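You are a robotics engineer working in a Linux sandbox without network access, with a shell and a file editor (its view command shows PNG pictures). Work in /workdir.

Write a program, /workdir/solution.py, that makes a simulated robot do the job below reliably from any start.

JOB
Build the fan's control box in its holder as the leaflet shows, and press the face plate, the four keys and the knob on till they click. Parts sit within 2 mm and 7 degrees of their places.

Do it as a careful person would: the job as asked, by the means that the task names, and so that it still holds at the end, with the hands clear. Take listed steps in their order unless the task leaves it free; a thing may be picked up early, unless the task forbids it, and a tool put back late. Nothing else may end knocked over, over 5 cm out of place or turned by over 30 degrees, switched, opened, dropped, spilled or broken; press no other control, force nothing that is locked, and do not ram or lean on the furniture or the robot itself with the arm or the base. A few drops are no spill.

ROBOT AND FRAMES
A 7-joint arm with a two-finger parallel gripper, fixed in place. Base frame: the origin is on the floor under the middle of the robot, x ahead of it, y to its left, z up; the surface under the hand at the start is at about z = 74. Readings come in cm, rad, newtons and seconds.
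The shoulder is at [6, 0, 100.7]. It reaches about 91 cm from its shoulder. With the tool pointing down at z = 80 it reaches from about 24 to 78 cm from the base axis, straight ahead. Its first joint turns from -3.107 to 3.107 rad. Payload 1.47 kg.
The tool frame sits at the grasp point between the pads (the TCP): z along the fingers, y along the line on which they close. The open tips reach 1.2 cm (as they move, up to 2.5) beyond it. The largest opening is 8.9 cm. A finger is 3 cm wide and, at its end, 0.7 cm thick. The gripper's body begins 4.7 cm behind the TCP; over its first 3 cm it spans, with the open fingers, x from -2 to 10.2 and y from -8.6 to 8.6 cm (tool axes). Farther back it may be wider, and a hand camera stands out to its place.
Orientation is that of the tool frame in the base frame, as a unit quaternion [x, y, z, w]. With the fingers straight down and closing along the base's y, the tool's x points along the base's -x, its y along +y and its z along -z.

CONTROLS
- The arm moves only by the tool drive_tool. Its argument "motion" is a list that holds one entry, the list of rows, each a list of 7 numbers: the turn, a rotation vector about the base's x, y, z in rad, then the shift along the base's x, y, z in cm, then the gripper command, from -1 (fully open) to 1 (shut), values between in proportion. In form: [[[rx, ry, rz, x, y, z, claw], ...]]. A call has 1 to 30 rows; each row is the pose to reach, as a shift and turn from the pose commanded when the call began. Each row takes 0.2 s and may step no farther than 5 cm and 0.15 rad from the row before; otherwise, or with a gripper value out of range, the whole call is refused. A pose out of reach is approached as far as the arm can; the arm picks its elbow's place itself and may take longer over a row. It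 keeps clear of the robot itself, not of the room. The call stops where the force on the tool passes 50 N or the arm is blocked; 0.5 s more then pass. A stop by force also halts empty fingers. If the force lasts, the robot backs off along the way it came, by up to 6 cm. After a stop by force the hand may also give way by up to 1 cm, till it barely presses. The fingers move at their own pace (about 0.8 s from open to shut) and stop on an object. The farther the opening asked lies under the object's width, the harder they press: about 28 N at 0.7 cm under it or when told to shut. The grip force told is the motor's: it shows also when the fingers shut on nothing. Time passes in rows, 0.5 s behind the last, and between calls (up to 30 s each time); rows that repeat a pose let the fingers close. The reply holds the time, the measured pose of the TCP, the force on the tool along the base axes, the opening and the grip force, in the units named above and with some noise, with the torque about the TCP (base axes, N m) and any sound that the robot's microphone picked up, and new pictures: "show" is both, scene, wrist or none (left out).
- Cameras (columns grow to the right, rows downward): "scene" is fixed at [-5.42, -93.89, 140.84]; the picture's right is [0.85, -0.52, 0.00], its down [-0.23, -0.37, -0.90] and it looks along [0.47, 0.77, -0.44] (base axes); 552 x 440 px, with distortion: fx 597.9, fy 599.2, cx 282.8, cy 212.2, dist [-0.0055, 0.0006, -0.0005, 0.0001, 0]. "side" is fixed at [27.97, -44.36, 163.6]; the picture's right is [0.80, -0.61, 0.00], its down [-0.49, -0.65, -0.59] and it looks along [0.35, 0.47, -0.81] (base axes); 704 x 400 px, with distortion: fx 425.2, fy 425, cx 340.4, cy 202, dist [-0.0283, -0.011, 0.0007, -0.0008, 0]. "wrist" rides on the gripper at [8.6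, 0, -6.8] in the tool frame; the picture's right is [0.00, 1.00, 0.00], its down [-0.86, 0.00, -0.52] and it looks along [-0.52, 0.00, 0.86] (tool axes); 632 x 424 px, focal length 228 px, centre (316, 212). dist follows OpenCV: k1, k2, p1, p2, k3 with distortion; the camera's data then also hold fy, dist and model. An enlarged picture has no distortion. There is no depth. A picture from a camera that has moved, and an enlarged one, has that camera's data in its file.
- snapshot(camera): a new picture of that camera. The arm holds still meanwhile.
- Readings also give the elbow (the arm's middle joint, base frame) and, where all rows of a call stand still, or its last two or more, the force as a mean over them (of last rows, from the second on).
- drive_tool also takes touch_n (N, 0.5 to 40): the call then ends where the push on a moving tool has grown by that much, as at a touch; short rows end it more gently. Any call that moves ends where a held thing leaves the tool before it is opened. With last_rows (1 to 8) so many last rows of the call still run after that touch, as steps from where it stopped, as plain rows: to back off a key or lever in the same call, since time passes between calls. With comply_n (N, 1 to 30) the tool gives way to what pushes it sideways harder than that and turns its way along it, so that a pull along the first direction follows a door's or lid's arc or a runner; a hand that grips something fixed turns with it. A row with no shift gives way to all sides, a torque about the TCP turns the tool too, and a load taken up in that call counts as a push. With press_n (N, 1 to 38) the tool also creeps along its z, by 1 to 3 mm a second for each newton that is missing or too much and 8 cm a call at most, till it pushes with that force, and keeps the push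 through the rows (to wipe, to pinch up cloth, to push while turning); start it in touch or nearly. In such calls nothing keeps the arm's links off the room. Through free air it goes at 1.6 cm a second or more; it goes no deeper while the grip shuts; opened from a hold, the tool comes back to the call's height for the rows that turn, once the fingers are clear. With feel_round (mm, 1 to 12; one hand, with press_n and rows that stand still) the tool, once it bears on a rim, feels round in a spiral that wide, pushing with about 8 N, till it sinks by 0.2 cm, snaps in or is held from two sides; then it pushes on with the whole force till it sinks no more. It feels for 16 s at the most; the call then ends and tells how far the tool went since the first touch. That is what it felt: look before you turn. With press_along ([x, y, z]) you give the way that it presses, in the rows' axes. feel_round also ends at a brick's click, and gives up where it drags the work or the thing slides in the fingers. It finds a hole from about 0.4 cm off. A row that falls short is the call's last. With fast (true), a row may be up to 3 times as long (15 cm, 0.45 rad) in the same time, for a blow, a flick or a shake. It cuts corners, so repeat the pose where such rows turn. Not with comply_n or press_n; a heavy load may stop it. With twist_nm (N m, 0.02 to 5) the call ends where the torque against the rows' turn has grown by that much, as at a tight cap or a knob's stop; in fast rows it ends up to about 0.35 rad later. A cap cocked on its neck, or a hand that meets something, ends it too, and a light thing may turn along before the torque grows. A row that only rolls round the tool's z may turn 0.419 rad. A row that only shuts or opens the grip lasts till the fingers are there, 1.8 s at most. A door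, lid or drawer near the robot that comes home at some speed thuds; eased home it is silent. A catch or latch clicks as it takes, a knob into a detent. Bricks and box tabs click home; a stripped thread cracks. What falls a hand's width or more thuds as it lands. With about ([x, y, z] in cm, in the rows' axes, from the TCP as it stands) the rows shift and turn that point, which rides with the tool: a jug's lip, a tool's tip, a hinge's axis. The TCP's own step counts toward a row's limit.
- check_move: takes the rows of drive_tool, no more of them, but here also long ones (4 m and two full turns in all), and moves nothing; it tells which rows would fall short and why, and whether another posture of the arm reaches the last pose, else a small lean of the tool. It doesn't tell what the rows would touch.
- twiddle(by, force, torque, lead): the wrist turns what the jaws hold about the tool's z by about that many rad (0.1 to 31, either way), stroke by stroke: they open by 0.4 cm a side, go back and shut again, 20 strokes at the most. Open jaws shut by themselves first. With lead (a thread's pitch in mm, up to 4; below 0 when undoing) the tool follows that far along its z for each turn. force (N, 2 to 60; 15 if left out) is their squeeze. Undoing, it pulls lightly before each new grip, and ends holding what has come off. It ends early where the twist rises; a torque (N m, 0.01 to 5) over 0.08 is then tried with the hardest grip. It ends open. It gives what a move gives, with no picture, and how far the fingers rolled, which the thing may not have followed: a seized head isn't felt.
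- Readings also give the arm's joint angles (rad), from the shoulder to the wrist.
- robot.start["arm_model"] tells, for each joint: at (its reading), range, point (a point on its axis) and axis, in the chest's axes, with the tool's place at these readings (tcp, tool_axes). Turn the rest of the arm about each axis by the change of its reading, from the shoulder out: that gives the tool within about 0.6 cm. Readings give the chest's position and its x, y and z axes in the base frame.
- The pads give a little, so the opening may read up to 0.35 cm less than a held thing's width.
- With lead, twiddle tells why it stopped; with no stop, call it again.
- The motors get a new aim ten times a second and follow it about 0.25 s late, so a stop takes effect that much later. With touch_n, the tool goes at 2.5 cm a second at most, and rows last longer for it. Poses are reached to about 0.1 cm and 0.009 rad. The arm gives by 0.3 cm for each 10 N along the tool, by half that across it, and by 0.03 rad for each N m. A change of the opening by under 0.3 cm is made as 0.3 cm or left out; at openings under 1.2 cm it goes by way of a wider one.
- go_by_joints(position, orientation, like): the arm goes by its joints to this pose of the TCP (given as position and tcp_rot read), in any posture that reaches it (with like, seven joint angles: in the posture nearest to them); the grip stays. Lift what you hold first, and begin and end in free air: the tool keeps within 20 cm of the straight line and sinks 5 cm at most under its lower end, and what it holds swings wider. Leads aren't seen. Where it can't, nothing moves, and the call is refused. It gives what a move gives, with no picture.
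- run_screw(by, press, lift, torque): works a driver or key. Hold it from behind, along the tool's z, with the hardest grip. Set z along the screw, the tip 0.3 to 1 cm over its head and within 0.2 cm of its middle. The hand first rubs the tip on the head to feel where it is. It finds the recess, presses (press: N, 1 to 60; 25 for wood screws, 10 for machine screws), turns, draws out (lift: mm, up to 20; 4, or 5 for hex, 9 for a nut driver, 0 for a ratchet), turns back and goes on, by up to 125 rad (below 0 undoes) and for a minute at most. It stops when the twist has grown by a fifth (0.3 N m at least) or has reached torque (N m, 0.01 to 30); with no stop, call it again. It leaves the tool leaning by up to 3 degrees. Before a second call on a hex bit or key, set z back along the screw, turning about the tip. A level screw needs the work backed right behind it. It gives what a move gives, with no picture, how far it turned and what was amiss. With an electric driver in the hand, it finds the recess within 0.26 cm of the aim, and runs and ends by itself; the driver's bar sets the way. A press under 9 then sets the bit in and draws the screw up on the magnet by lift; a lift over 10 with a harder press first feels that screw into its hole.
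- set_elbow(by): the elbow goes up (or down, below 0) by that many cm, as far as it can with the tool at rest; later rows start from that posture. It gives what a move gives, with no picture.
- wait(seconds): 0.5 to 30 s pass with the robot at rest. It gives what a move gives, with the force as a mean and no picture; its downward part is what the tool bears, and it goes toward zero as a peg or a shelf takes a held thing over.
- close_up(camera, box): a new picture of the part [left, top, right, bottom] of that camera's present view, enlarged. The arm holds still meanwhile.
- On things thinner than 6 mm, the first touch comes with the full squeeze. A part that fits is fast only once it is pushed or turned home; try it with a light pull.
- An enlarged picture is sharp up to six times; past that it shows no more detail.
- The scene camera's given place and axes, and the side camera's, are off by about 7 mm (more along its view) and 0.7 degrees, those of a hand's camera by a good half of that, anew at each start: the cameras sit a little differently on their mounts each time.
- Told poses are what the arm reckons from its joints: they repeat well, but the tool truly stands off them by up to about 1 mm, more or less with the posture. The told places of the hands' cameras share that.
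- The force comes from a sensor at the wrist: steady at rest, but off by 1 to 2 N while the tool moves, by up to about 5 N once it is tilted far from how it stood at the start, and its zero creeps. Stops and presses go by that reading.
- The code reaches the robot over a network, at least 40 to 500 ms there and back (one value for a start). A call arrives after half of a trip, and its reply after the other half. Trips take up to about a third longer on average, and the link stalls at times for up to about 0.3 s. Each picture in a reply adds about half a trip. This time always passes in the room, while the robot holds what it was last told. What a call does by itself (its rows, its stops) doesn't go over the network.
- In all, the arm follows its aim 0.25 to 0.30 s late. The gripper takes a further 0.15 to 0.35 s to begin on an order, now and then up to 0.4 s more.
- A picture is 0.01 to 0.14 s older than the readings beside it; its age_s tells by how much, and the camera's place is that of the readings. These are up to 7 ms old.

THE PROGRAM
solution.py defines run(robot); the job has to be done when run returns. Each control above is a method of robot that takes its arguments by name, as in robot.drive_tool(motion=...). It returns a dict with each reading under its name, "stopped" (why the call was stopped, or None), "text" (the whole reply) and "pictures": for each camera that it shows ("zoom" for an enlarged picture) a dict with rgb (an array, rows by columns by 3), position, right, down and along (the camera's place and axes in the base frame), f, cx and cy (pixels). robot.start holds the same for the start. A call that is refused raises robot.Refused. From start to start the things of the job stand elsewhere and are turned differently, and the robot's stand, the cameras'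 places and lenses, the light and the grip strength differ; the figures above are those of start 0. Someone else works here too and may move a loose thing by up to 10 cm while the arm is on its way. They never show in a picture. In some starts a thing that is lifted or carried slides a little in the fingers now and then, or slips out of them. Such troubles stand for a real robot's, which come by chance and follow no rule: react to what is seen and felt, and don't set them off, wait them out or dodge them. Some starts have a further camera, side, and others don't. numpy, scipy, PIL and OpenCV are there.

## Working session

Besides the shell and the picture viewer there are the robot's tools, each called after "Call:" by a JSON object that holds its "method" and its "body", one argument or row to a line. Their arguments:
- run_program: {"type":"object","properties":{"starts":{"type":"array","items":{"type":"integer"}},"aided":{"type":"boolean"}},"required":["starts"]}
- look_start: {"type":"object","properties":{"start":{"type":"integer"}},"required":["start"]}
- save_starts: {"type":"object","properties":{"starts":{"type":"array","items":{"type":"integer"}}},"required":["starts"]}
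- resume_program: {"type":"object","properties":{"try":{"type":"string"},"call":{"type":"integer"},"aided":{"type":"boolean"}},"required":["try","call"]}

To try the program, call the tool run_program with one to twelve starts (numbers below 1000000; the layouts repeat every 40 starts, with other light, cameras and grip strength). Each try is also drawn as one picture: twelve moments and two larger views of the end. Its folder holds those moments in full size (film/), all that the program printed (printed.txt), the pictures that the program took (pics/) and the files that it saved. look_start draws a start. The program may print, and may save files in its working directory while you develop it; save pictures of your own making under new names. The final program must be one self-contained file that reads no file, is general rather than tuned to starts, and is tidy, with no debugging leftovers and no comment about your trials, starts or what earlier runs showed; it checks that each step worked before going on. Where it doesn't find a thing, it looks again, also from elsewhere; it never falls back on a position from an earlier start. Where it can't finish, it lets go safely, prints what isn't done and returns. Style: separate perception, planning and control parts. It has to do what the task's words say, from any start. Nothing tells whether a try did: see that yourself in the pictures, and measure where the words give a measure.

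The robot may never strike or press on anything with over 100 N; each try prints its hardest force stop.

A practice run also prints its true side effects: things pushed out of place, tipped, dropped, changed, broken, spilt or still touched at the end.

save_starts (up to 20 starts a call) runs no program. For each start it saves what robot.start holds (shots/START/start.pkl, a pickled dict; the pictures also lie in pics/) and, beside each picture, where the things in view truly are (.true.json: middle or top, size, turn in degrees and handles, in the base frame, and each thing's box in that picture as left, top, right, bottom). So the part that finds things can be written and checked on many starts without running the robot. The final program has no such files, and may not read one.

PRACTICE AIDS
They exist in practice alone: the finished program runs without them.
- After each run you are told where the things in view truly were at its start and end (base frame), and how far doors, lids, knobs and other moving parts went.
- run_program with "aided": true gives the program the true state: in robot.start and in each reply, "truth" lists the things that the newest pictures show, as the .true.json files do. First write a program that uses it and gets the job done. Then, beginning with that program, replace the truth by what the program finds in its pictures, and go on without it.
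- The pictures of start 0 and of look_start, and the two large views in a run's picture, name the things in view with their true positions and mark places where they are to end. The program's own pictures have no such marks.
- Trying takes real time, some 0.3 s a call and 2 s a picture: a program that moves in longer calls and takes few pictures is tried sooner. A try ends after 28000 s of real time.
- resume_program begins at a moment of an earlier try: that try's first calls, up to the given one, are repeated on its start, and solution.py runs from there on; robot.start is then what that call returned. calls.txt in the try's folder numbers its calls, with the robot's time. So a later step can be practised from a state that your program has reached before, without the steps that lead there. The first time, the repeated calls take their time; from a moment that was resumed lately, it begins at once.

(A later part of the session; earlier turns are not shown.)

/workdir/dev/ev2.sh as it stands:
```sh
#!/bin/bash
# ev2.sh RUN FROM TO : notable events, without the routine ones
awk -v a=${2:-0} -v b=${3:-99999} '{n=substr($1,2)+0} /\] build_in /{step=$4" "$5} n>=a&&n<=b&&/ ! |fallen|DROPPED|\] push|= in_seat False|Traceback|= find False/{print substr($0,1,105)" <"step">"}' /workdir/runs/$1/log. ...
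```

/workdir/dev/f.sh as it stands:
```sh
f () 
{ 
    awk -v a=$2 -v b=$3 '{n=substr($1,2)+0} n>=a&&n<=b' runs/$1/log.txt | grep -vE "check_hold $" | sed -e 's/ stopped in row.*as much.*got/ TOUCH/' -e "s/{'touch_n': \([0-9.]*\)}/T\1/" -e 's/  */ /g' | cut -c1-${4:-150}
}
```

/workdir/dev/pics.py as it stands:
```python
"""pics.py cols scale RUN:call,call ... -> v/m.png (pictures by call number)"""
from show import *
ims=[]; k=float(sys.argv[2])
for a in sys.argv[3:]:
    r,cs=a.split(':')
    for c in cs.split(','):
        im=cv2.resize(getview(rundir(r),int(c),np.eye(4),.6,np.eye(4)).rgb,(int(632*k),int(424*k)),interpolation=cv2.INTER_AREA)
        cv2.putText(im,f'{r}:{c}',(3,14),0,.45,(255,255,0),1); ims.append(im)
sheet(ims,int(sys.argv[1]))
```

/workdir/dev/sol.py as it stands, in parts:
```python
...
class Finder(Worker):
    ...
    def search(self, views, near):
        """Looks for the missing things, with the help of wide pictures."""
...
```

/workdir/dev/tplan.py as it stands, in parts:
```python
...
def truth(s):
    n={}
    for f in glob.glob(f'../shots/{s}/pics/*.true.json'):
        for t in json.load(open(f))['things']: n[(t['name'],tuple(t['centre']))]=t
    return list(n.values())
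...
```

View /workdir/v/m.png

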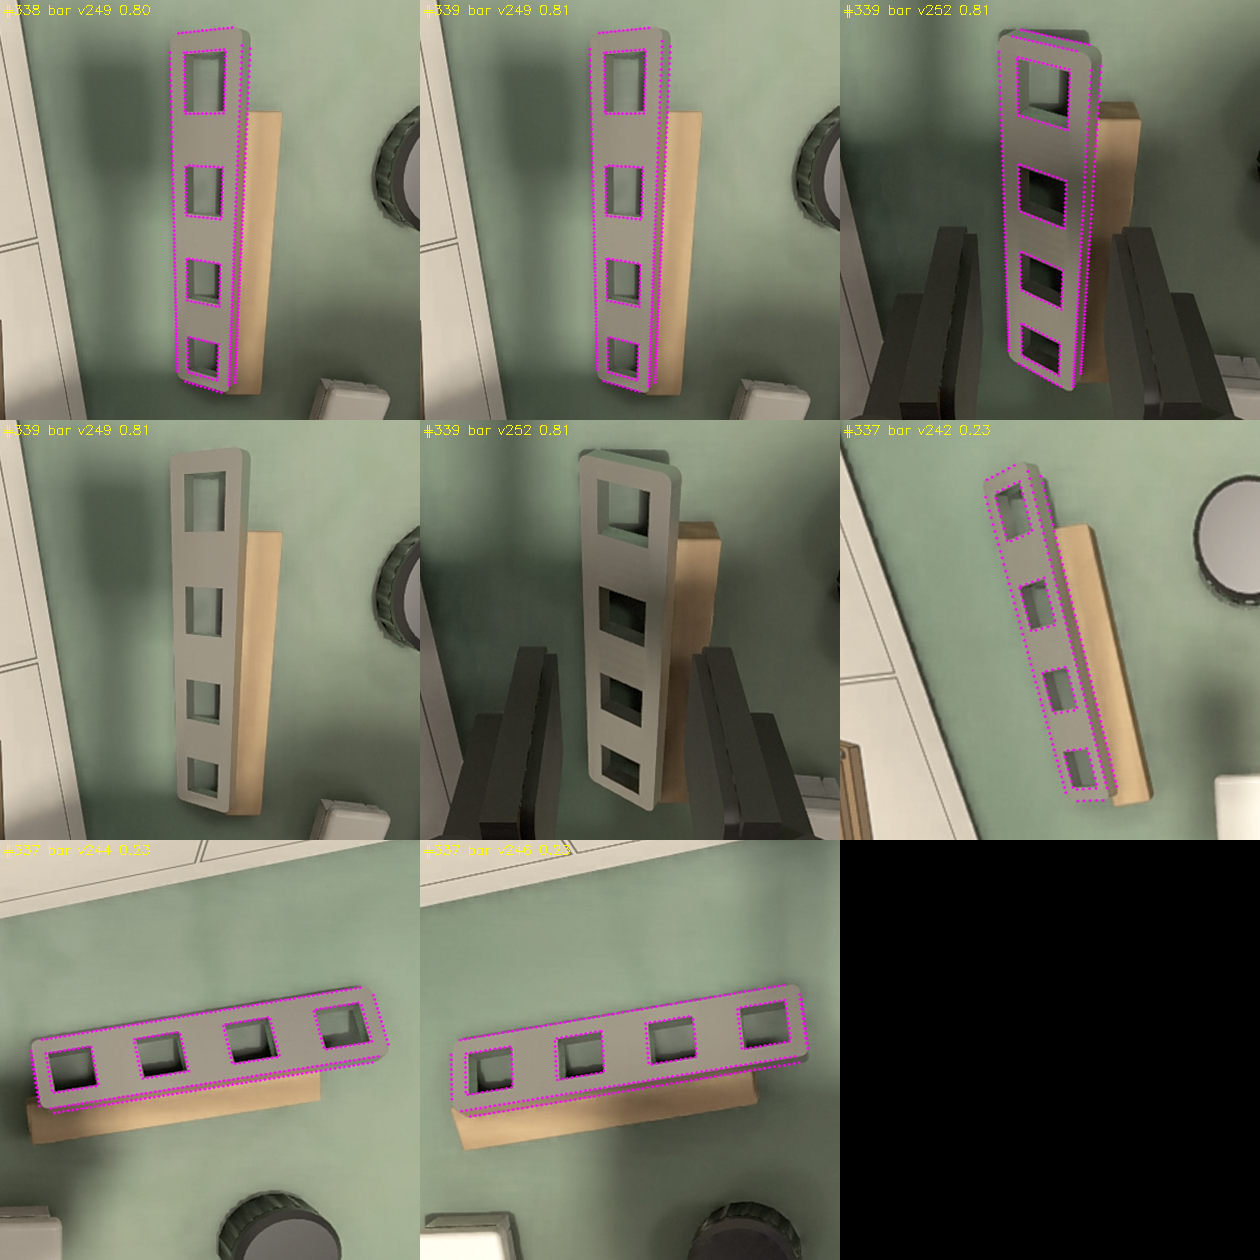

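```bash
cd /workdir; cat src/35_recognising.py
```

```text
# ======================================================================================
# Perception: close looks
# ======================================================================================

def colour_fits(thing, pose, view, maps):
    """Whether the picture, by its maps of tints, shows the thing's colour where the pose puts it."""
    outside = np.ones(view.rgb.shape[:2], np.float32)
    for low, high in thing.shape.bounds:
        low = low + 2.1 * UP * (thing.kind == 'lamp' and low[2] == 0)     # only its upper end is orange
        cover(outside, view, apply(pose, corners(low + 0.05, high - 0.05)))
    inside = (outside == 0) & (Survey.open_part(view, None) > 0)
    if not inside.any():
        return False
    if thing.kind == 'key':
        # Glare washes out a key's top, but its rim keeps the colour.
        shares = {tint: maps[tint][inside].mean() for tint in ('red', 'yellow', 'blue')}
        shares['white'] = min(0.08, 0.5 * maps['white'][inside].mean())
        return max(shares, key=shares.get) == thing.tint and shares[thing.tint] > 0.05
    if thing.kind == 'lamp':
        return maps['orange'][inside].mean() > 0.1
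    if thing.kind in RACKED and maps[thing.tint][inside].mean() < 0.03:     # an empty slot has the same outline
        return False
    return maps['bare'][inside].mean() < 0.45


def turned_guesses(thing, guess):
    """The poses to try for a thing that the survey has placed roughly."""
    period = thing.symmetry
    if period == 0:
        yaws = [0.0]
    elif thing.shape.size[0] < 5:
        yaws = np.arange(0, period, 7.5 * DEG)
    else:
        yaws = np.add.outer(np.arange(0, period - 0.1, np.pi), np.arange(-4, 5) * 1.5 * DEG).ravel()
    return [spun(guess, yaw, thing.shape.middle) for yaw in yaws]


def recognise(thing, guesses, view, others, span, maps):
    """The best level fit of the thing to one picture, from guesses that are good to within span, or None."""
    poses = scan(thing.shape, guesses, [view], span, others)[:4]
    if thing.symmetry > np.pi:
        poses += [spun(pose, np.pi, thing.shape.middle) for pose in poses[:2]]
    fits = [refine(thing.shape, pose, [view], FLAT, others, 0.2) for pose in poses]
    fits.sort(key=lambda fit: -fit.strength)
    return next((fit for fit in fits if fit.strength > 0.25 and colour_fits(thing, fit.pose, view, maps)), None)


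def reconcile(shape, pose, first, second, others):
    """Carries a fit to a first picture over to a second, and takes out the arm's own error between the two."""
    ray = apply(pose, shape.middle) - first.camera[:3, 3]
    aside = unit(np.cross(ray, (second.camera - first.camera)[:3, 3]))
    steps = lattice(np.arange(-5, 6) * 0.04, np.arange(-5, 6) * 0.03, [0.0])
    moves = steps @ np.array([ray / ray[2], aside, UP])
    best = (rate(shape, pose, moves, [second], others, 0.03) - 0.3 * np.abs(steps[:, 1])).argmax()
    first.told = shift(*(steps[best, 1] * aside)) @ first.told
    return shift(*moves[best]) @ pose


def evidence(view, thing, known, table):
    """Per pixel, from 1 to -1: whether it shows the thing, or else the table or one of the known things."""
    maps = tints(view, table)

    def looks_like(what):
        return np.max([maps[tint] for tint in (what.tint, *SHEENS.get(what.kind, ()))], 0)

    tinted, glare = looks_like(thing), maps['glare'] * (1 - maps[thing.tint])
    own = np.maximum(maps['any'] * (0.7 - 0.6 * maps['black']), tinted)     # what is black may be its shadow
    backdrop, leaflet = maps['bare'], None
    lid = next((other.corners[:, 2].max() for other in known if other.kind == 'plate' and other.built_in), 0)
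    for other in known:
        if other.kind == 'leaflet':
            leaflet = other.pose
            continue
        clear = np.ones(own.shape, np.float32)
        floor = lid if other.built_in and other.kind != 'plate' else 0
        for low, high in other.shape.bounds:
            box = apply(other.pose, corners(low - 0.15, high + 0.15))
            if box[:, 2].max() > floor:
                cover(clear, view, np.maximum(box, (-np.inf, -np.inf, floor)))
        if not clear.all():
            own = np.where(clear, own, tinted)
            backdrop = np.maximum(backdrop, (1 - clear) * np.maximum(looks_like(other), glare))
    return ((own - backdrop) * Survey.open_part(view, leaflet)).astype(np.float32)


class Outlines:
    """Finds a part in any pose by laying its outline on maps of evidence from several sides."""

    def __init__(self, shape, views, maps, spot, span, floor):
        self.shape, self.views, self.floor = shape, views, floor
        self.grain = max(0.08, np.linalg.norm(shape.size) / 70)
        self.scales = [self.grain / view.pixel_size(spot) for view in views]
        self.maps = [cv2.resize(picture, None, fx=1 / scale, fy=1 / scale, interpolation=cv2.INTER_AREA)
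                     for picture, scale in zip(maps, self.scales)]
        line = np.arange(-span, span, 1.2 * self.grain)
        self.centres = lattice(spot[0] + line, spot[1] + line, floor + np.arange(0.15, 6.5, 1.2 * self.grain))
        blurred = [cv2.GaussianBlur(picture, (0, 0), 0.2 * shape.size.min() / self.grain + 1) for picture in self.maps]
        seen = np.mean([picture[cells] for picture, cells in zip(blurred, self.locate())], 0)
        self.centres = self.centres[seen > 0.1]
        self.cells = self.locate()

    def locate(self):
        """Where the centres show in each map."""
        return [tuple(np.clip((view.project(self.centres) + 0.5) / scale, 0, np.array(picture.shape[::-1]) - 1)
                      .astype(int).T[::-1]) for view, scale, picture in zip(self.views, self.scales, self.maps)]

    def best_place(self, rotation, near):
        """For the part so turned: the most evidence that it covers (in square cm), the turn, and the centre for it."""
        offsets = rotation.apply((self.shape.corners - self.shape.middle) * (1 - 0.8 * self.grain / self.shape.size))
        covered = np.where(self.centres[:, 2] + offsets[:, 2].min() < self.floor - 0.1, -np.inf, 0)
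        for view, scale, picture, cells in zip(self.views, self.scales, self.maps, self.cells):
            outline = (view.project(near + offsets) - view.project(near)) / scale
            half = np.abs(outline).max(0).astype(int) + 5
            kernel = np.zeros(2 * half[::-1] + 1, np.float32)
            cv2.fillConvexPoly(kernel, cv2.convexHull(((outline + half) * 16).astype(np.int32)), 1, shift=4)
            # Anything but bare table in a band round the outline speaks against it.
            band, doubt = cv2.dilate(kernel, np.ones((9, 9))) - cv2.dilate(kernel, np.ones((3, 3))), 0.3 * kernel.sum()
            kernel -= doubt * band / band.sum()
            covered += cv2.filter2D(picture, -1, kernel, borderType=cv2.BORDER_CONSTANT)[cells] - doubt
        return covered.max() * self.grain ** 2 / len(self.views), rotation, self.centres[covered.argmax()]

    def distinct(self, tries, count):
        """The best tries whose boxes differ."""
        box, kept = corners(-self.shape.size / 2, self.shape.size / 2), []
        for entry in sorted(tries, key=lambda entry: -entry[0]):
            points = entry[1].apply(box) + entry[2]
            if all(np.linalg.norm(points[:, None] - other, axis=2).min(1).max() > 4 * self.grain for _, other in kept):
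                kept.append((entry, points))
                if len(kept) == count:
                    break
        return [entry for entry, _ in kept]

    def poses(self):
        """The likeliest poses, each with the evidence that it covers."""
        if not len(self.centres):
            return []
        dice = np.random.default_rng(0)
        level = [(turn(z=yaw) @ aligning(face, UP))[:3, :3] for face in np.eye(3) for yaw in np.arange(30) * 6 * DEG]
        turns = [*Rotation.from_matrix(level), *Rotation.from_quat(dice.normal(size=(900, 4)))]
        near = np.median(self.centres, 0)
        tries = [self.best_place(rotation, near) for rotation in turns]
        for count, spread in ((36, 9 * DEG), (20, 5 * DEG), (12, 2.5 * DEG)):
            tries = [max((self.best_place(Rotation.from_rotvec(step) * rotation, centre)
                          for step in [np.zeros(3), *dice.normal(0, spread, (14, 3))]), key=lambda entry: entry[0])
                     for _, rotation, centre in self.distinct(tries, count)]
        return [(covered, shift(*centre) @ turn(*rotation.as_rotvec()) @ shift(*-self.shape.middle))
                for covered, rotation, centre in self.distinct(tries, 6) if covered > 0]


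def recognise_fallen(thing, outlines, scene):
    """The best fit of the thing in any pose to the views of the outlines, or None."""
    shape, views, rated = thing.shape, outlines.views, []
    tries = outlines.poses()
    for (covered, rough), flip in product(tries, FLIPS.get(thing.kind, (0 * UP, X))):
        moved = replace(thing, pose=shape.flipped(rough, flip))
        others = scene.hiding(moved, thing)
        for reach in (3 * outlines.grain, 0.12):
            moved.pose = thing.right_way_up(refine(shape, moved.pose, views, FREE, others, reach).pose)
        may_lean = thing.kind == 'key' or scene.touching(moved, thing)
        options = [(-0.06 if may_lean else -0.3, moved.pose)]
        rest = resting(moved.pose, shape, scene.ledges(moved, thing))
        if slant_of(moved.pose) < 20 * DEG and abs(shape.bottom(rest) - shape.bottom(shape.levelled(moved.pose))) < 0.4:
            options.append((0.0, refine(shape, rest, views, LEVEL, others).pose))
        for bonus, pose in options:
            if scene.possible(thing, pose):
                fits = [refine(shape, pose, [view], ARM_ERROR, others, 0.08) for view in views]
                fit = Fit(pose, *np.mean([(fit.support, fit.strength, fit.detail) for fit in fits], 0))
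                rated.append((fit.merit + bonus + covered / tries[0][0], fit))
    return max(rated, key=lambda entry: entry[0], default=(0, None))[1]


def rivet_evidence(thing, view, others):
    """How much more silvery a picture is where the pose puts the rivets than where they would be the other way up."""
    pose, eye = refine(thing.shape, thing.pose, [view], ARM_ERROR, others, 0.1).pose, view.camera[:3, 3]
    red, blue, _ = chroma(view.rgb)
    face, around = np.sign(apply(inv(pose), eye)[1]) * thing.shape.high[1], np.array([-0.08, 0, 0.08])
    silver = []
    for height in (RIVET_Z, thing.shape.middle[2], thing.shape.size[2] - RIVET_Z):
        points = apply(pose, lattice(np.add.outer(RIVETS[thing.kind], around).ravel(), [face], height + around))
        for other, where in [(view.hand, view.tool), *others]:
            points = points[~other.hides(apply(inv(where), eye), apply(inv(where), points))]
        columns, rows = np.clip(view.project(points), 0, view.size - 1).astype(int).T
        silver.append((blue - red)[rows, columns].mean() if len(points) else np.nan)
    here, there = np.nan_to_num(np.array(silver[::2]) - silver[1], nan=0.2)     # a hidden place may have them
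    return here - there


def sight_holder(view, guess):
    """The holder's pose in a picture whose camera may be off its told place by a centimetre or so."""
    holder = SHAPES['holder']
    ray = guess[:3, 3] - view.camera[:3, 3]

    def guesses(pose, depths, yaws):
        return [shift(*(ray / ray[2] * depth)) @ pose @ turn(z=yaw * DEG) for depth, yaw in product(depths, yaws)]

    rough = scan(holder, guesses(guess, np.arange(-2, 2.1, 0.5), np.arange(-4, 4.1, 2)), [view], 2.6, step=0.2)[0]
    fits = []
    for pose in scan(holder, guesses(rough, np.arange(-1.5, 1.6, 0.25), (-1, 0, 1)), [view], 0.9, step=0.09)[:6]:
        for reach in (0.3, 0.15):
            fit = refine(holder, pose, [view], UNCALIBRATED, reach=reach)
            pose = fit.pose
        fits.append(fit)
    return max(fits, key=lambda fit: fit.strength)


def resting(pose, shape, heights):
    """The pose without its slant, on the nearest of the heights."""
    level = shape.levelled(pose)
    return shape.on(level, min(heights, key=lambda height: abs(height - shape.bottom(level))))


def pinpoint(thing, views, others, heights):
    """The exact pose from views that differ by a shift of the hand: at rest on one of the heights, or leaning."""
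    shape = thing.visible
    loose = refine(shape, reconcile(shape, thing.pose, *views, others), views, FREE, others, 0.15)
    if (sunk := min(heights) - thing.shape.bottom(loose.pose)) > 0.15:
        ray = apply(loose.pose, shape.middle) - views[-1].camera[:3, 3]
        loose = refine(shape, shift(*(sunk * ray / ray[2])) @ loose.pose, views, LEVEL, others, 0.1)
    level, rest = shape.levelled(loose.pose), resting(loose.pose, thing.shape, heights)
    flat = refine(shape, level, views, LEVEL, others, 0.1, rest)
    leaning = slant_of(loose.pose) > 1.5 * DEG or abs(level[2, 3] - rest[2, 3]) > 0.25
    margin = 0.05 if slant_of(thing.pose) < 3 * DEG else -0.03     # in favour of what was seen before
    return loose if leaning and loose.strength > flat.strength + margin else flat


def squared_up(thing, found, planned):
    """A grasped thing's pose in the tool frame, given that the fingers centre it and turn it flush."""
    middle = thing.shape.middle
    x, _, z = apply(found, middle) - apply(planned, middle)
    return nudged(planned, np.array([x, 0, z, 0, rotation_of(found @ inv(planned))[1], 0]), middle)


def follow_slide(shape, hold, view, others, widely):
    """A held thing's pose in the tool frame: it may have sunk between the pads and turned about them."""
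    others = [(other, inv(view.tool) @ pose) for other, pose in others]
    view = view.in_hand()
    pinch = np.clip(apply(inv(hold), (0, 0, tip_reach(view.gap) - 0.6)), shape.low, shape.high)
    rough = hold
    if widely:
        bite = np.clip(tip_reach(view.gap) - apply(hold, shape.corners)[:, 2].min(), 0.9, 1.8)
        moves = lattice(np.arange(-8, 9) * 0.05, [0.0], np.arange(-7, 7) * 0.05)
        step = min(2 * DEG, 0.08 / np.linalg.norm(shape.corners - pinch, axis=1).max())
        pitches, rated = np.arange(-round(14 * DEG / step), round(14 * DEG / step) + 1) * step, []
        for sunk, pitch in product(np.arange(0, bite, 0.7), pitches):
            pose = nudged(hold, np.array([0, 0, sunk, 0, pitch, 0]), pinch)
            scores = rate(shape.creased(), pose, moves, [view], others, 0.05)
            scores -= np.minimum(np.abs(moves + sunk * UP), 0.6) @ (0.25, 0, 0.1)
            rated.append((scores.max() - 0.3 * abs(pitch), shift(*moves[scores.argmax()]) @ pose))
        rough = max(rated, key=lambda entry: entry[0])[1]
    sunk = apply(rough, pinch)[2] - apply(hold, pinch)[2]
    slid = refine(shape, rough, [view], SLID, others, 0.1, shift(z=sunk) @ hold if sunk > 0.45 else hold, pinch).pose
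    # One camera hardly sees a move along its line of sight, so only a move across it counts as a slide.
    before, after = (view.project(apply(pose, shape.corners)) for pose in (hold, slid))
    return slid if np.abs(after - before).max() * view.pixel_size(apply(hold, pinch)) > 0.12 else hold


def offset_seen(thing, view, others, slack):
    """How far to the side of its pose the picture shows the thing, which may be up to slack higher; or None."""
    line = np.arange(-17, 18) * 0.04
    moves = lattice(line, line, np.arange(0, slack + 0.05, 0.1))
    scores = rate(thing.shape.creased(), thing.pose, moves, [view], others, 0.04)
    best = moves[(scores - 0.15 * np.linalg.norm(moves[:, :2], axis=1)).argmax()]
    fit = refine(thing.shape, shift(*best) @ thing.pose, [view], LEVEL, others, 0.1)
    return best[:2] if fit.support > 0.4 else None


class Eyes:
    """Takes the wrist camera's pictures."""

    def __init__(self, robot, arm):
        self.robot, self.arm = robot, arm
        self.mount = np.eye(4)
        self.frame = self.view(robot.start, 'wrist').in_hand()

    def view(self, reply, name):
        self.arm.listen(reply)
        return View(reply['pictures'][name], self.arm.pose, self.arm.gap, self.mount)

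    def wide(self):
        return self.view(self.robot.snapshot(camera='wrist'), 'wrist')

    def zoom(self, points, margin=0.5):
        """An enlarged picture that holds the points and margin (cm) round them."""
        local = apply(inv(self.arm.pose @ self.frame.told @ self.mount), points)
        spots, size = self.frame.pixels(local), self.frame.size
        border = margin * self.frame.f / max(local[:, 2].min(), 5)
        low, high = np.clip(spots.min(0) - border, 0, size), np.clip(spots.max(0) + border, 0, size)
        half = size / 2 * np.clip(((high - low) / size).max(), 1 / 6, 0.9)
        middle = np.clip((low + high) / 2, half, size - half)
        box = [int(round(value)) for value in (*(middle - half), *(middle + half))]
        return self.view(self.robot.close_up(camera='wrist', box=box), 'zoom')
```

```bash
cd /workdir/dev && cat > tb2.py <<'E'
from tplan import *
for s in range(30):
    T=truth(s); r=[t for t in T if 'rail' in t['name']][0]['centre']; h=np.array(r[:2])-(2.5,-30.3)
    b=[t for t in T if 'bar' in t['name']][0]
    print(s,'bar rel block',np.round(np.array(b['centre'])-np.r_[h+(11.5,-8.6),74],1),b['yaw'],[(t['name'],t['tilt']) for t in T if t['tilt']>1])
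E
python3 tb2.py; sed -n 845,866p ../runs/039_start21/calls.txt | tr '\n' ';'; echo; sed -n 812,831p ../runs/039_start21/calls.txt | tr '\n' ';'; cd ..; dev/ev2.sh 042_start21 1393 1700 | head -30; dev/ev2.sh 042_start21 2636 2800;  dev/ev2.sh 042_start28
```

```text
0 bar rel block [ 0.  -0.1  1.1] -89.0 []
1 bar rel block [-3.6  4.8  0.2] -95.0 []
2 bar rel block [5.7 3.6 0.2] -98.0 []
3 bar rel block [-0.1 -0.1  1.1] -89.0 []
4 bar rel block [-2.1  8.2  0.2] -84.0 [('white push key', 5)]
5 bar rel block [-3.2 -1.4  0.2] -87.0 []
6 bar rel block [4.2 7.  0.2] -60.0 []
7 bar rel block [ 4.3 -2.3  0.2] -93.0 [('white push key', 2)]
8 bar rel block [3.5 0.  0.2] -98.0 []
9 bar rel block [-3.2 -0.3  0.2] -86.0 [('white push key', 2)]
10 bar rel block [0.  0.1 1.1] -90.0 []
11 bar rel block [-3.9  6.1  0.2] -86.0 []
12 bar rel block [5.1 6.5 0.2] -86.0 []
13 bar rel block [3.5 7.5 0.2] -63.0 []
14 bar rel block [-3.   7.1  0.2] -104.0 []
15 bar rel block [-0.6  6.2  0.8] -83.0 [('steel latch bar', 8)]
16 bar rel block [-3.9 -1.7  0.2] -90.0 []
17 bar rel block [6.3 2.3 0.2] -88.0 []
18 bar rel block [-3.9 -2.7  0.2] -90.0 []
19 bar rel block [ 1.8 12.2  0.2] -97.0 []
20 bar rel block [-2.2 -6.1  0.2] -78.0 []
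21 bar rel block [ 1.2 -0.9  0.7] -90.0 [('steel latch bar', 33)]
22 bar rel block [-3.4  7.1  0.2] -89.0 []
23 bar rel block [-3.4 -2.3  0.2] -87.0 []
24 bar rel block [4.6 9.7 0.2] -98.0 []
25 bar rel block [6.8 6.  0.2] -77.0 []
26 bar rel block [0.  0.1 1.1] -90.0 []
27 bar rel block [ 0.7 11.4  0.2] -95.0 []
28 bar rel block [0.  2.7 1.1] -90.0 []
29 bar rel block [-4.2 -1.8  0.2] -98.0 []
845 1902.6 s drive_tool;846 1906.9 s drive_tool;847 1907.0 s close_up;848 1911.6 s drive_tool;849 1913.0 s go_by_joints;850 1917.5 s drive_tool;851 1921.0 s drive_tool;852 1921.2 s close_up;853 1922.7 s drive_tool;854 1924.3 s drive_tool;855 1925.9 s drive_tool;856 1927.7 s drive_tool;857 1929.3 s drive_tool;858 1930.8 s drive_tool;859 1935.3 s drive_tool;860 1936.3 s go_by_joints;861 1939.2 s drive_tool;862 1939.3 s snapshot;863 1941.7 s drive_tool;864 1941.9 s snapshot;865 1944.2 s drive_tool;866 1944.3 s snapshot;
812 1826.2 s close_up;813 1840.2 s drive_tool;814 1840.4 s close_up;815 1843.8 s drive_tool;816 1843.9 s close_up;817 1845.5 s drive_tool;818 1848.6 s drive_tool;819 1848.8 s close_up;820 1850.8 s drive_tool;821 1853.3 s drive_tool;822 1853.5 s close_up;823 1855.0 s drive_tool;824 1856.6 s drive_tool;825 1858.1 s drive_tool;826 1859.6 s drive_tool;827 1861.3 s drive_tool;828 1862.5 s drive_tool;829 1866.7 s drive_tool;830 1866.8 s snapshot;831 1869.2 s drive_tool;[1408] ! insert Slipped it slipped out of the fingers <rail x-3.0>
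[1413] = in_seat False <rail x-3.0>
[1420] = find False <rail x-3.0>
[1426] #3253 bar c[ 73.7 -11.4 74.7] up[-0. -0.55 0.84] s0.89 true[-0. -0.1 0. ] tilt 3 <rail x-3.0>
[1432] #3304 bar c[ 73.7 -11.4 74.7] up[0. 0.55 0.84] s0.91 true[-0. -0.1 0. ] tilt 33 <rail x-3.0>
[1438] #3356 bar c[67.4 0.6 75. ] up[-0. 0. 1.] s0.22 true[ 6.3 -12.1 -0.3] tilt 33 <rail x-3.0>
[1444] #3397 bar c[ 73.7 -11.4 74.1] up[ 0. -0. 1.] s0.42 true[ 0. -0.1 0.6] tilt 33 <rail x-3.0>
[1450] fallen None [1446, 1448, 1450] <rail x-3.0>
[1460] fallen None [1456, 1458, 1460] <rail x-3.0>
[1466] fallen None [1462, 1464, 1466] <rail x-3.0>
[1468] = find False <rail x-3.0>
[1480] #3488 rail c[67.2 2. 74. ] up[-0. -1. 0.] s0.83 true[ 0.1 -0.1 0.2] tilt 90 <rail x-3.0>
[1534] ! pick Setback the bar is not where it was <rail x-3.0>
[1541] = find False <rail x-3.0>
[1547] #3553 bar c[ 73.7 -11.4 74.1] up[-0. 0. 1.] s0.55 true[ 0. -0.1 0.6] tilt 33 <rail x-3.0>
[1553] #3605 bar c[ 73.7 -11.4 74.1] up[ 0. -0. 1.] s0.55 true[ 0. -0.1 0.6] tilt 33 <rail x-3.0>
[1559] #3643 bar c[ 73.2 -11.4 75. ] up[-0. -0. 1.] s0.27 true[ 0.5 -0.1 -0.3] tilt 33 <rail x-3.0>
[1579] fallen None [1575, 1577, 1579] <rail x-3.0>
[1593] ! pick Setback the bar is not where it was <rail x-3.0>
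[1600] = find False <rail x-3.0>
[1606] #3695 bar c[ 73.7 -11.4 74.1] up[ 0. -0. 1.] s0.53 true[ 0. -0.1 0.6] tilt 33 <rail x-3.0>
[1612] #3735 bar c[ 73.7 -11.3 74.1] up[ 0. -0. 1.] s0.56 true[ 0. -0.2 0.6] tilt 33 <rail x-3.0>
[1618] #3773 bar c[ 73.7 -11.4 74.1] up[0. 0. 1.] s0.37 true[ 0. -0.1 0.6] tilt 33 <rail x-3.0>
[1638] fallen None [1634, 1636, 1638] <rail x-3.0>
[1643] ! pick Setback the bar is not where it was <rail x-3.0>
[1650] = find False <rail x-3.0>
[1656] #3825 bar c[ 73.6 -11.4 74.1] up[-0. 0. 1.] s0.54 true[ 0.1 -0.1 0.6] tilt 33 <rail x-3.0>
[1662] #3860 bar c[ 73.7 -11.4 74.7] up[ 0. -0.55 0.84] s0.88 true[-0. -0.1 0. ] tilt 3 <rail x-3.0>
[1668] #3880 bar c[ 73.5 -11.4 75. ] up[ 0. -0. 1.] s0.34 true[ 0.2 -0.1 -0.3] tilt 33 <rail x-3.0>
[1684] fallen None [1680, 1682, 1684] <rail x-3.0>
[2648] ! insert Slipped it slipped out of the fingers <key x-6.6>
[2655] = find False <key x-6.6>
[2661] #5640 bar c[ 73.6 -11.4 74.1] up[ 0. -0. 1.] s0.54 true[ 0.1 -0.1 0.6] tilt 33 <key x-6.6>
[2667] #5687 bar c[ 73.7 -11.4 74.1] up[ 0. -0. 1.] s0.51 true[ 0. -0.1 0.6] tilt 33 <key x-6.6>
[2673] fallen None [2669, 2671, 2673] <key x-6.6>
[2679] fallen None [2675, 2677, 2679] <key x-6.6>
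[2685] fallen None [2681, 2683, 2685] <key x-6.6>
[2693] fallen None [2689, 2691, 2693] <key x-6.6>
[2693] = find False <key x-6.6>
[2699] #5781 red key c[ 48.9 -23.6 74.7] up[0. 0. 1.] s0.85 true[ 0.1 -0.1 0. ] tilt 0 <key x-6.6>
[74] = find False <>
[290] ! insert Setback the contact is not in the hand as it should be <contact x-4.2>
[304] #359 contact c[47.6 6. 75.1] up[ 0. -0. 1.] s0.91 true[-0. 0. 0.] tilt 0 <contact x-4.2>
[321] #458 contact c[47.6 6. 75.1] up[-0. 0. 1.] s0.86 true[-0. 0. 0.] tilt 0 <contact x-4.2>
[338] ! insert Setback the contact is not in the hand as it should be <contact x-4.2>
[352] #571 contact c[47.5 6. 75.1] up[-0. -0. 1.] s0.83 true[ 0.1 -0. 0. ] tilt 0 <contact x-4.2>
[467] ! pick Setback the plate is not where it was <plate x0.0>
[474] = find False <plate x0.0>
[482] #753 plate c[72.6 30.6 74.8] up[-0. 0. 1.] s0.93 true[ 0. -0.1 0. ] tilt 0 <plate x0.0>
```

```bash
cd /workdir; cat dev/ed.py; nproc; free -g | head -2; sed -n 60,300p src/20_fitting.py | grep -n -A28 -E '^def (refine|assess)|^class Fit' | head -120
```

```text
def sub(p,*pairs):
    import glob
    p=glob.glob('/workdir/'+p+'*')[0]; s=open(p).read()
    for a,b in zip(pairs[::2],pairs[1::2]):
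        assert a in s,(p,a); s=s.replace(a,b)
    open(p,'w').write(s)
def cut(p,a,b,new):
    import glob
    p=glob.glob('/workdir/'+p+'*')[0]; s=open(p).read(); i=s.index(a); j=s.index(b,i) if b else len(s)
    open(p,'w').write(s[:i]+new+s[j:])
2
               total        used        free      shared  buff/cache   available
Mem:               3           0           3           0           0           3
96:class Fit:
97-    pose: np.ndarray
98-    support: float      # the share of the model's edges that the pictures confirm, in the worst view
99-    strength: float     # the same over all views, with faint edges counting less
100-    detail: float       # the length of the edges that there are to see
101-
102-    @property
103-    def merit(self):
104-        """For choosing between poses: one that shows fewer edges fits more easily."""
105-        return self.strength + 0.15 * np.log(self.detail)
106-
107-
108:def assess(shape, pose, views, others=()):
109-    shares, strengths, detail = [], [], 1.0
110-    for view in views:
111-        pixel = view.pixel_size(apply(pose, shape.middle))
112-        allowed = 1.0 + 0.02 / pixel
113-        found = match_edges(view, shape, pose, others, int(allowed) + 2)
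114-        detail += found.tried * EDGE_SPACING * pixel / len(views)
115-        if found.tried >= 12:
116-            close = np.abs(found.misses(inv(view.camera) @ pose)) < allowed
117-            shares.append(found.shares[close].sum())
118-            strengths.append((found.shares * found.clarity)[close].sum())
119-    return Fit(pose, min(shares, default=0.0), np.mean(strengths or [0.0]), detail)
120-
121-
122:def refine(shape, pose, views, sigma, others=(), reach=0.15, expected=None, pivot=None):
123-    """Fits the pose to the edges within reach (cm) of it; sigma is its spread about the expected pose."""
124-    expected = pose if expected is None else expected
125-    pivot = shape.middle if pivot is None else pivot
126-    state = np.r_[apply(pose, pivot) - apply(expected, pivot), rotation_of(pose @ inv(expected))]
127-    for share in (1, 0.7, 0.5, 0.3, 0.2, 0.15):
128-        radii = [int(np.clip(share * reach / view.pixel_size(apply(pose, shape.middle)), 3, 30)) for view in views]
129-        found = [match_edges(view, shape, pose, others, radius) for view, radius in zip(views, radii)]
130-        if sum(len(m.points) for m in found) < 8:
131-            break
132-        to_cameras = [inv(view.camera) for view in views]
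133-
134-        def misses(x):
135-            moved = nudged(expected, x, pivot)
136-            return np.concatenate([m.misses(to_camera @ moved) for m, to_camera in zip(found, to_cameras)])
137-
138-        tolerance = np.concatenate([np.full(len(m.points), 0.4 * radius) for m, radius in zip(found, radii)])
139-        state = solve(misses, np.concatenate([m.weights for m in found]), state, sigma, tolerance)
140-        pose = nudged(expected, state, pivot)
141-    return assess(shape, pose, views, others)
142-
143-
144-def rate(shape, pose, moves, views, others, grain):
145-    """For each small shift of the pose, how well the shape's edges lie on the pictures', to about grain (cm)."""
146-    scores = []
147-    for view in views:
148-        scale = max(1, int(round(grain / view.pixel_size(apply(pose, shape.middle)))))
149-        points, spots, normals, _ = visible_edges(view, shape, pose, others, 3.0 * scale)
150-        if len(points) < 8:
```

```bash
cd /workdir; . dev/f.sh; f 042_start28 280 292 170; python3 dev/pics.py 4 0.55 039_start21:819,822,847,852,962,964,1069,1072 042_start28:286,290,334,338 2>&1 | tail -1; grep -E '^(9[5-7][0-9]|106[0-9]|107[0-9]) ' runs/039_start21/calls.txt | grep -v drive | tr '\n' ';'; grep -E '^(28[0-9]|29[0-2]|33[0-9]) ' runs/042_start28/calls.txt | grep -v drive | tr '\n' ';'
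```

```text
[280] fit#245 look_over contact v[280] (58.370,-20.029,74.297|-89.97) s0.90/0.90
[282] drive 9 T5 [57.35, -19.98, 79.66] F [0.0, -0.2, 0.7] gap 2.59 
[283] fit#246 pinpoint contact v[280, 283] (58.388,-19.945,74.247|-90.32 t-0.1,-0.4) s0.86/0.88
[283] fit#247 pinpoint contact v[280, 283] (58.377,-19.939,74.253|-90.24) s0.86/0.87
[283] = look_over True
[283] lower_round contact grasp(0.000,-1.150,3.797|-90.00) w1.2 o2.6
[284] drive 3 [57.27, -19.89, 79.67] [1.0, 0.0, 0.004, -0.002] F [-0.1, -0.2, 0.5] gap 2.59 
[285] drive 8 T3 [57.23, -19.93, 78.02] F [0.1, -0.1, 0.6] gap 2.59 
[285] = lower_round True
[286] drive 1 [57.23, -19.93, 78.02] F [-0.1, -0.1, 0.5] gap 1.19 
[287] fit#248 pick contact v[287] (-1.126,-0.012,-3.767|90.00) s0.83/0.76
[288] insert orange contact x-4.2
[290] TRUTH copper speed contact off(tool) [ 0.17 0.06 -0.07] yaw -90.0 tilt 0
[290] fit#249 follow_slide contact v[290] (-1.149,0.034,-3.798|89.97) s0.86/0.86
[290] ! insert Setback the contact is not in the hand as it should be
[290] set_down 
[292] drive 11 T5 [47.62, 4.71, 79.68] F [0.0, -0.1, 0.7] gap 1.19 
KeyError: 962
951 2160.4 s close_up;953 2162.9 s close_up;955 2175.2 s close_up;957 2180.2 s close_up;959 2186.8 s close_up;961 2190.4 s close_up;964 2198.3 s close_up;966 2204.9 s go_by_joints;969 2213.0 s close_up;974 2222.7 s go_by_joints;976 2225.7 s snapshot;978 2228.3 s snapshot;1060 2425.5 s close_up;1062 2429.1 s close_up;1064 2433.8 s close_up;1066 2437.5 s close_up;1069 2444.7 s close_up;1072 2450.4 s close_up;1078 2458.7 s close_up;280 563.3 s close_up;283 569.0 s close_up;287 575.1 s close_up;290 582.2 s close_up;331 692.8 s close_up;335 699.1 s close_up;338 706.7 s close_up;
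```

```bash
cd /workdir; python3 dev/pics.py 4 0.55 039_start21:819,822,847,852,964,969,1069,1072 042_start28:287,290,335,338
```

```text
(no output)
```

View /workdir/v/m.png

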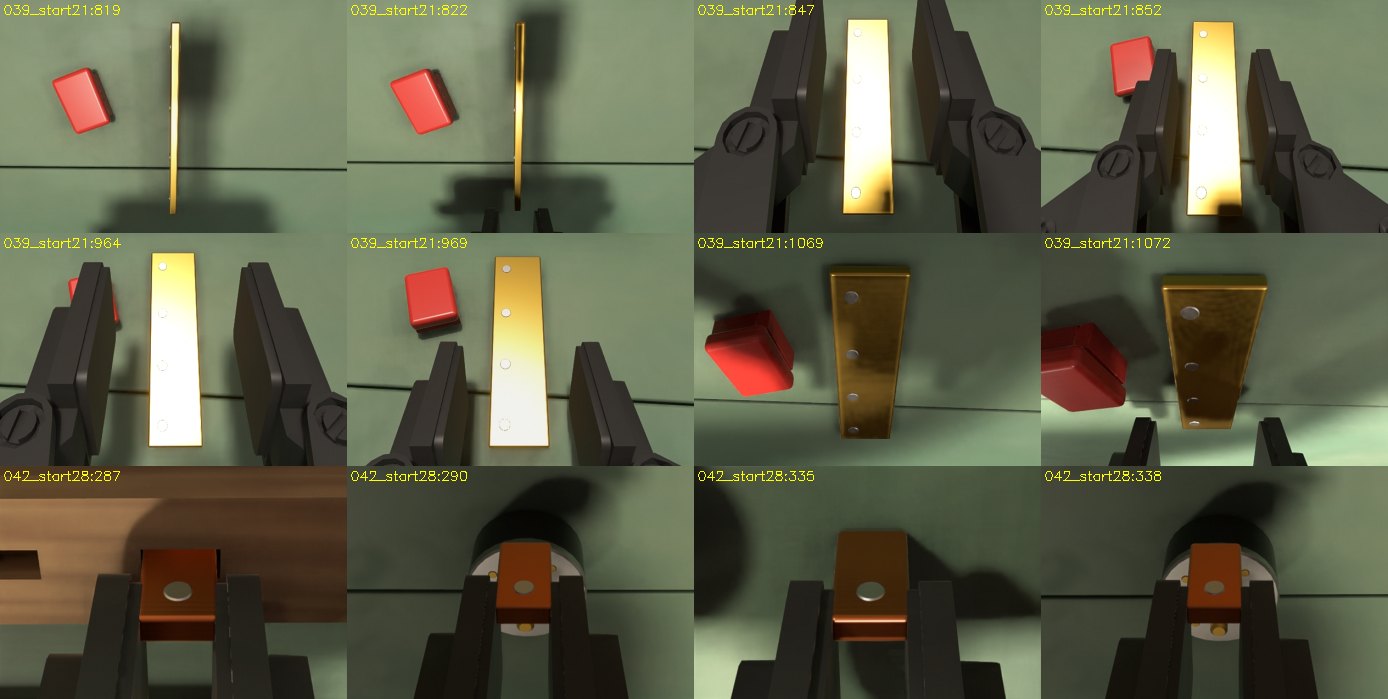

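```bash
cd /workdir; grep -n 'flush' src/*.py | cut -c1-160; grep -n -E '^(FLAT|LEVEL|FREE|ARM_ERROR|GRIPPED|SLID|UNCAL)' src/20_fitting.py; cat > dev/holdstat.py <<'E'
import glob,re,collections
d=collections.defaultdict(list)
for f in sorted(glob.glob('/workdir/runs/03[5-8]_*/log.txt')+glob.glob('/workdir/runs/042_*/log.txt')):
    L=open(f).read().splitlines()
    for i,l in enumerate(L):
        if re.match(r'\[\d+\] insert ',l):
            for j in range(i+1,min(i+9,len(L))):
                m=re.search(r'follow_slide (\w+) .* s([\d.]+)/',L[j])
                if m:
                    bad=any('as it should be' in x for x in L[j+1:j+3]); d[m[1]].append((float(m[2]),bad,f.split('/')[3]+L[j].split()[0])); break
for k,v in d.items(): print(k,len(v),[(a,'BAD' if b else '',c) for a,b,c in sorted(v) if a<.5 or b][:6])
E
python3 dev/holdstat.py
```

```text
src/35_recognising.py:229:    """A grasped thing's pose in the tool frame, given that the fingers centre it and turn it flush."""
src/40_planning.py:280:    flush: bool = True          # whether the pads lie flat on it
src/40_planning.py:338:    """Directions of its own along which the fingers may close on a part, and by how much they are off flush."""
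src/40_planning.py:410:                grasp = Grasp(shift(*origins[k]) @ tool, width, 0, up=up, flush=not askew)
234:FLAT = np.array([1, 1, 0.003, 0.0005, 0.0005, 0.3])         # it rests squarely at a known height
235:LEVEL = np.array([1, 1, 0.04, 0.001, 0.001, 0.3])           # the same, allowing for the arm's own error
236:FREE = np.array([1, 1, 0.3, 0.1, 0.1, 0.3])                 # it may lean on something
237:ARM_ERROR = np.array([0.05, 0.05, 0.05, 0.002, 0.002, 0.002])   # only the arm's own error
238:UNCALIBRATED = np.array([1, 1, 1, 0.015, 0.015, 0.3])       # the camera's own place is still unknown
239:GRIPPED = np.array([0.08, 0.04, 0.003, 0.002, 0.002, 0.005])  # in the tool frame: just grasped
240:SLID = np.array([0.15, 0.03, 0.15, 0.003, 0.04, 0.005])      # in the tool frame: it may have slid
plate 15 []
key 75 []
knob 15 []
case 14 []
stem 57 []
bar 13 []
contact 44 [(0.83, 'BAD', '042_start28[338]'), (0.86, 'BAD', '042_start28[290]')]
rail 14 []
timer 14 []
lamp 14 []
```

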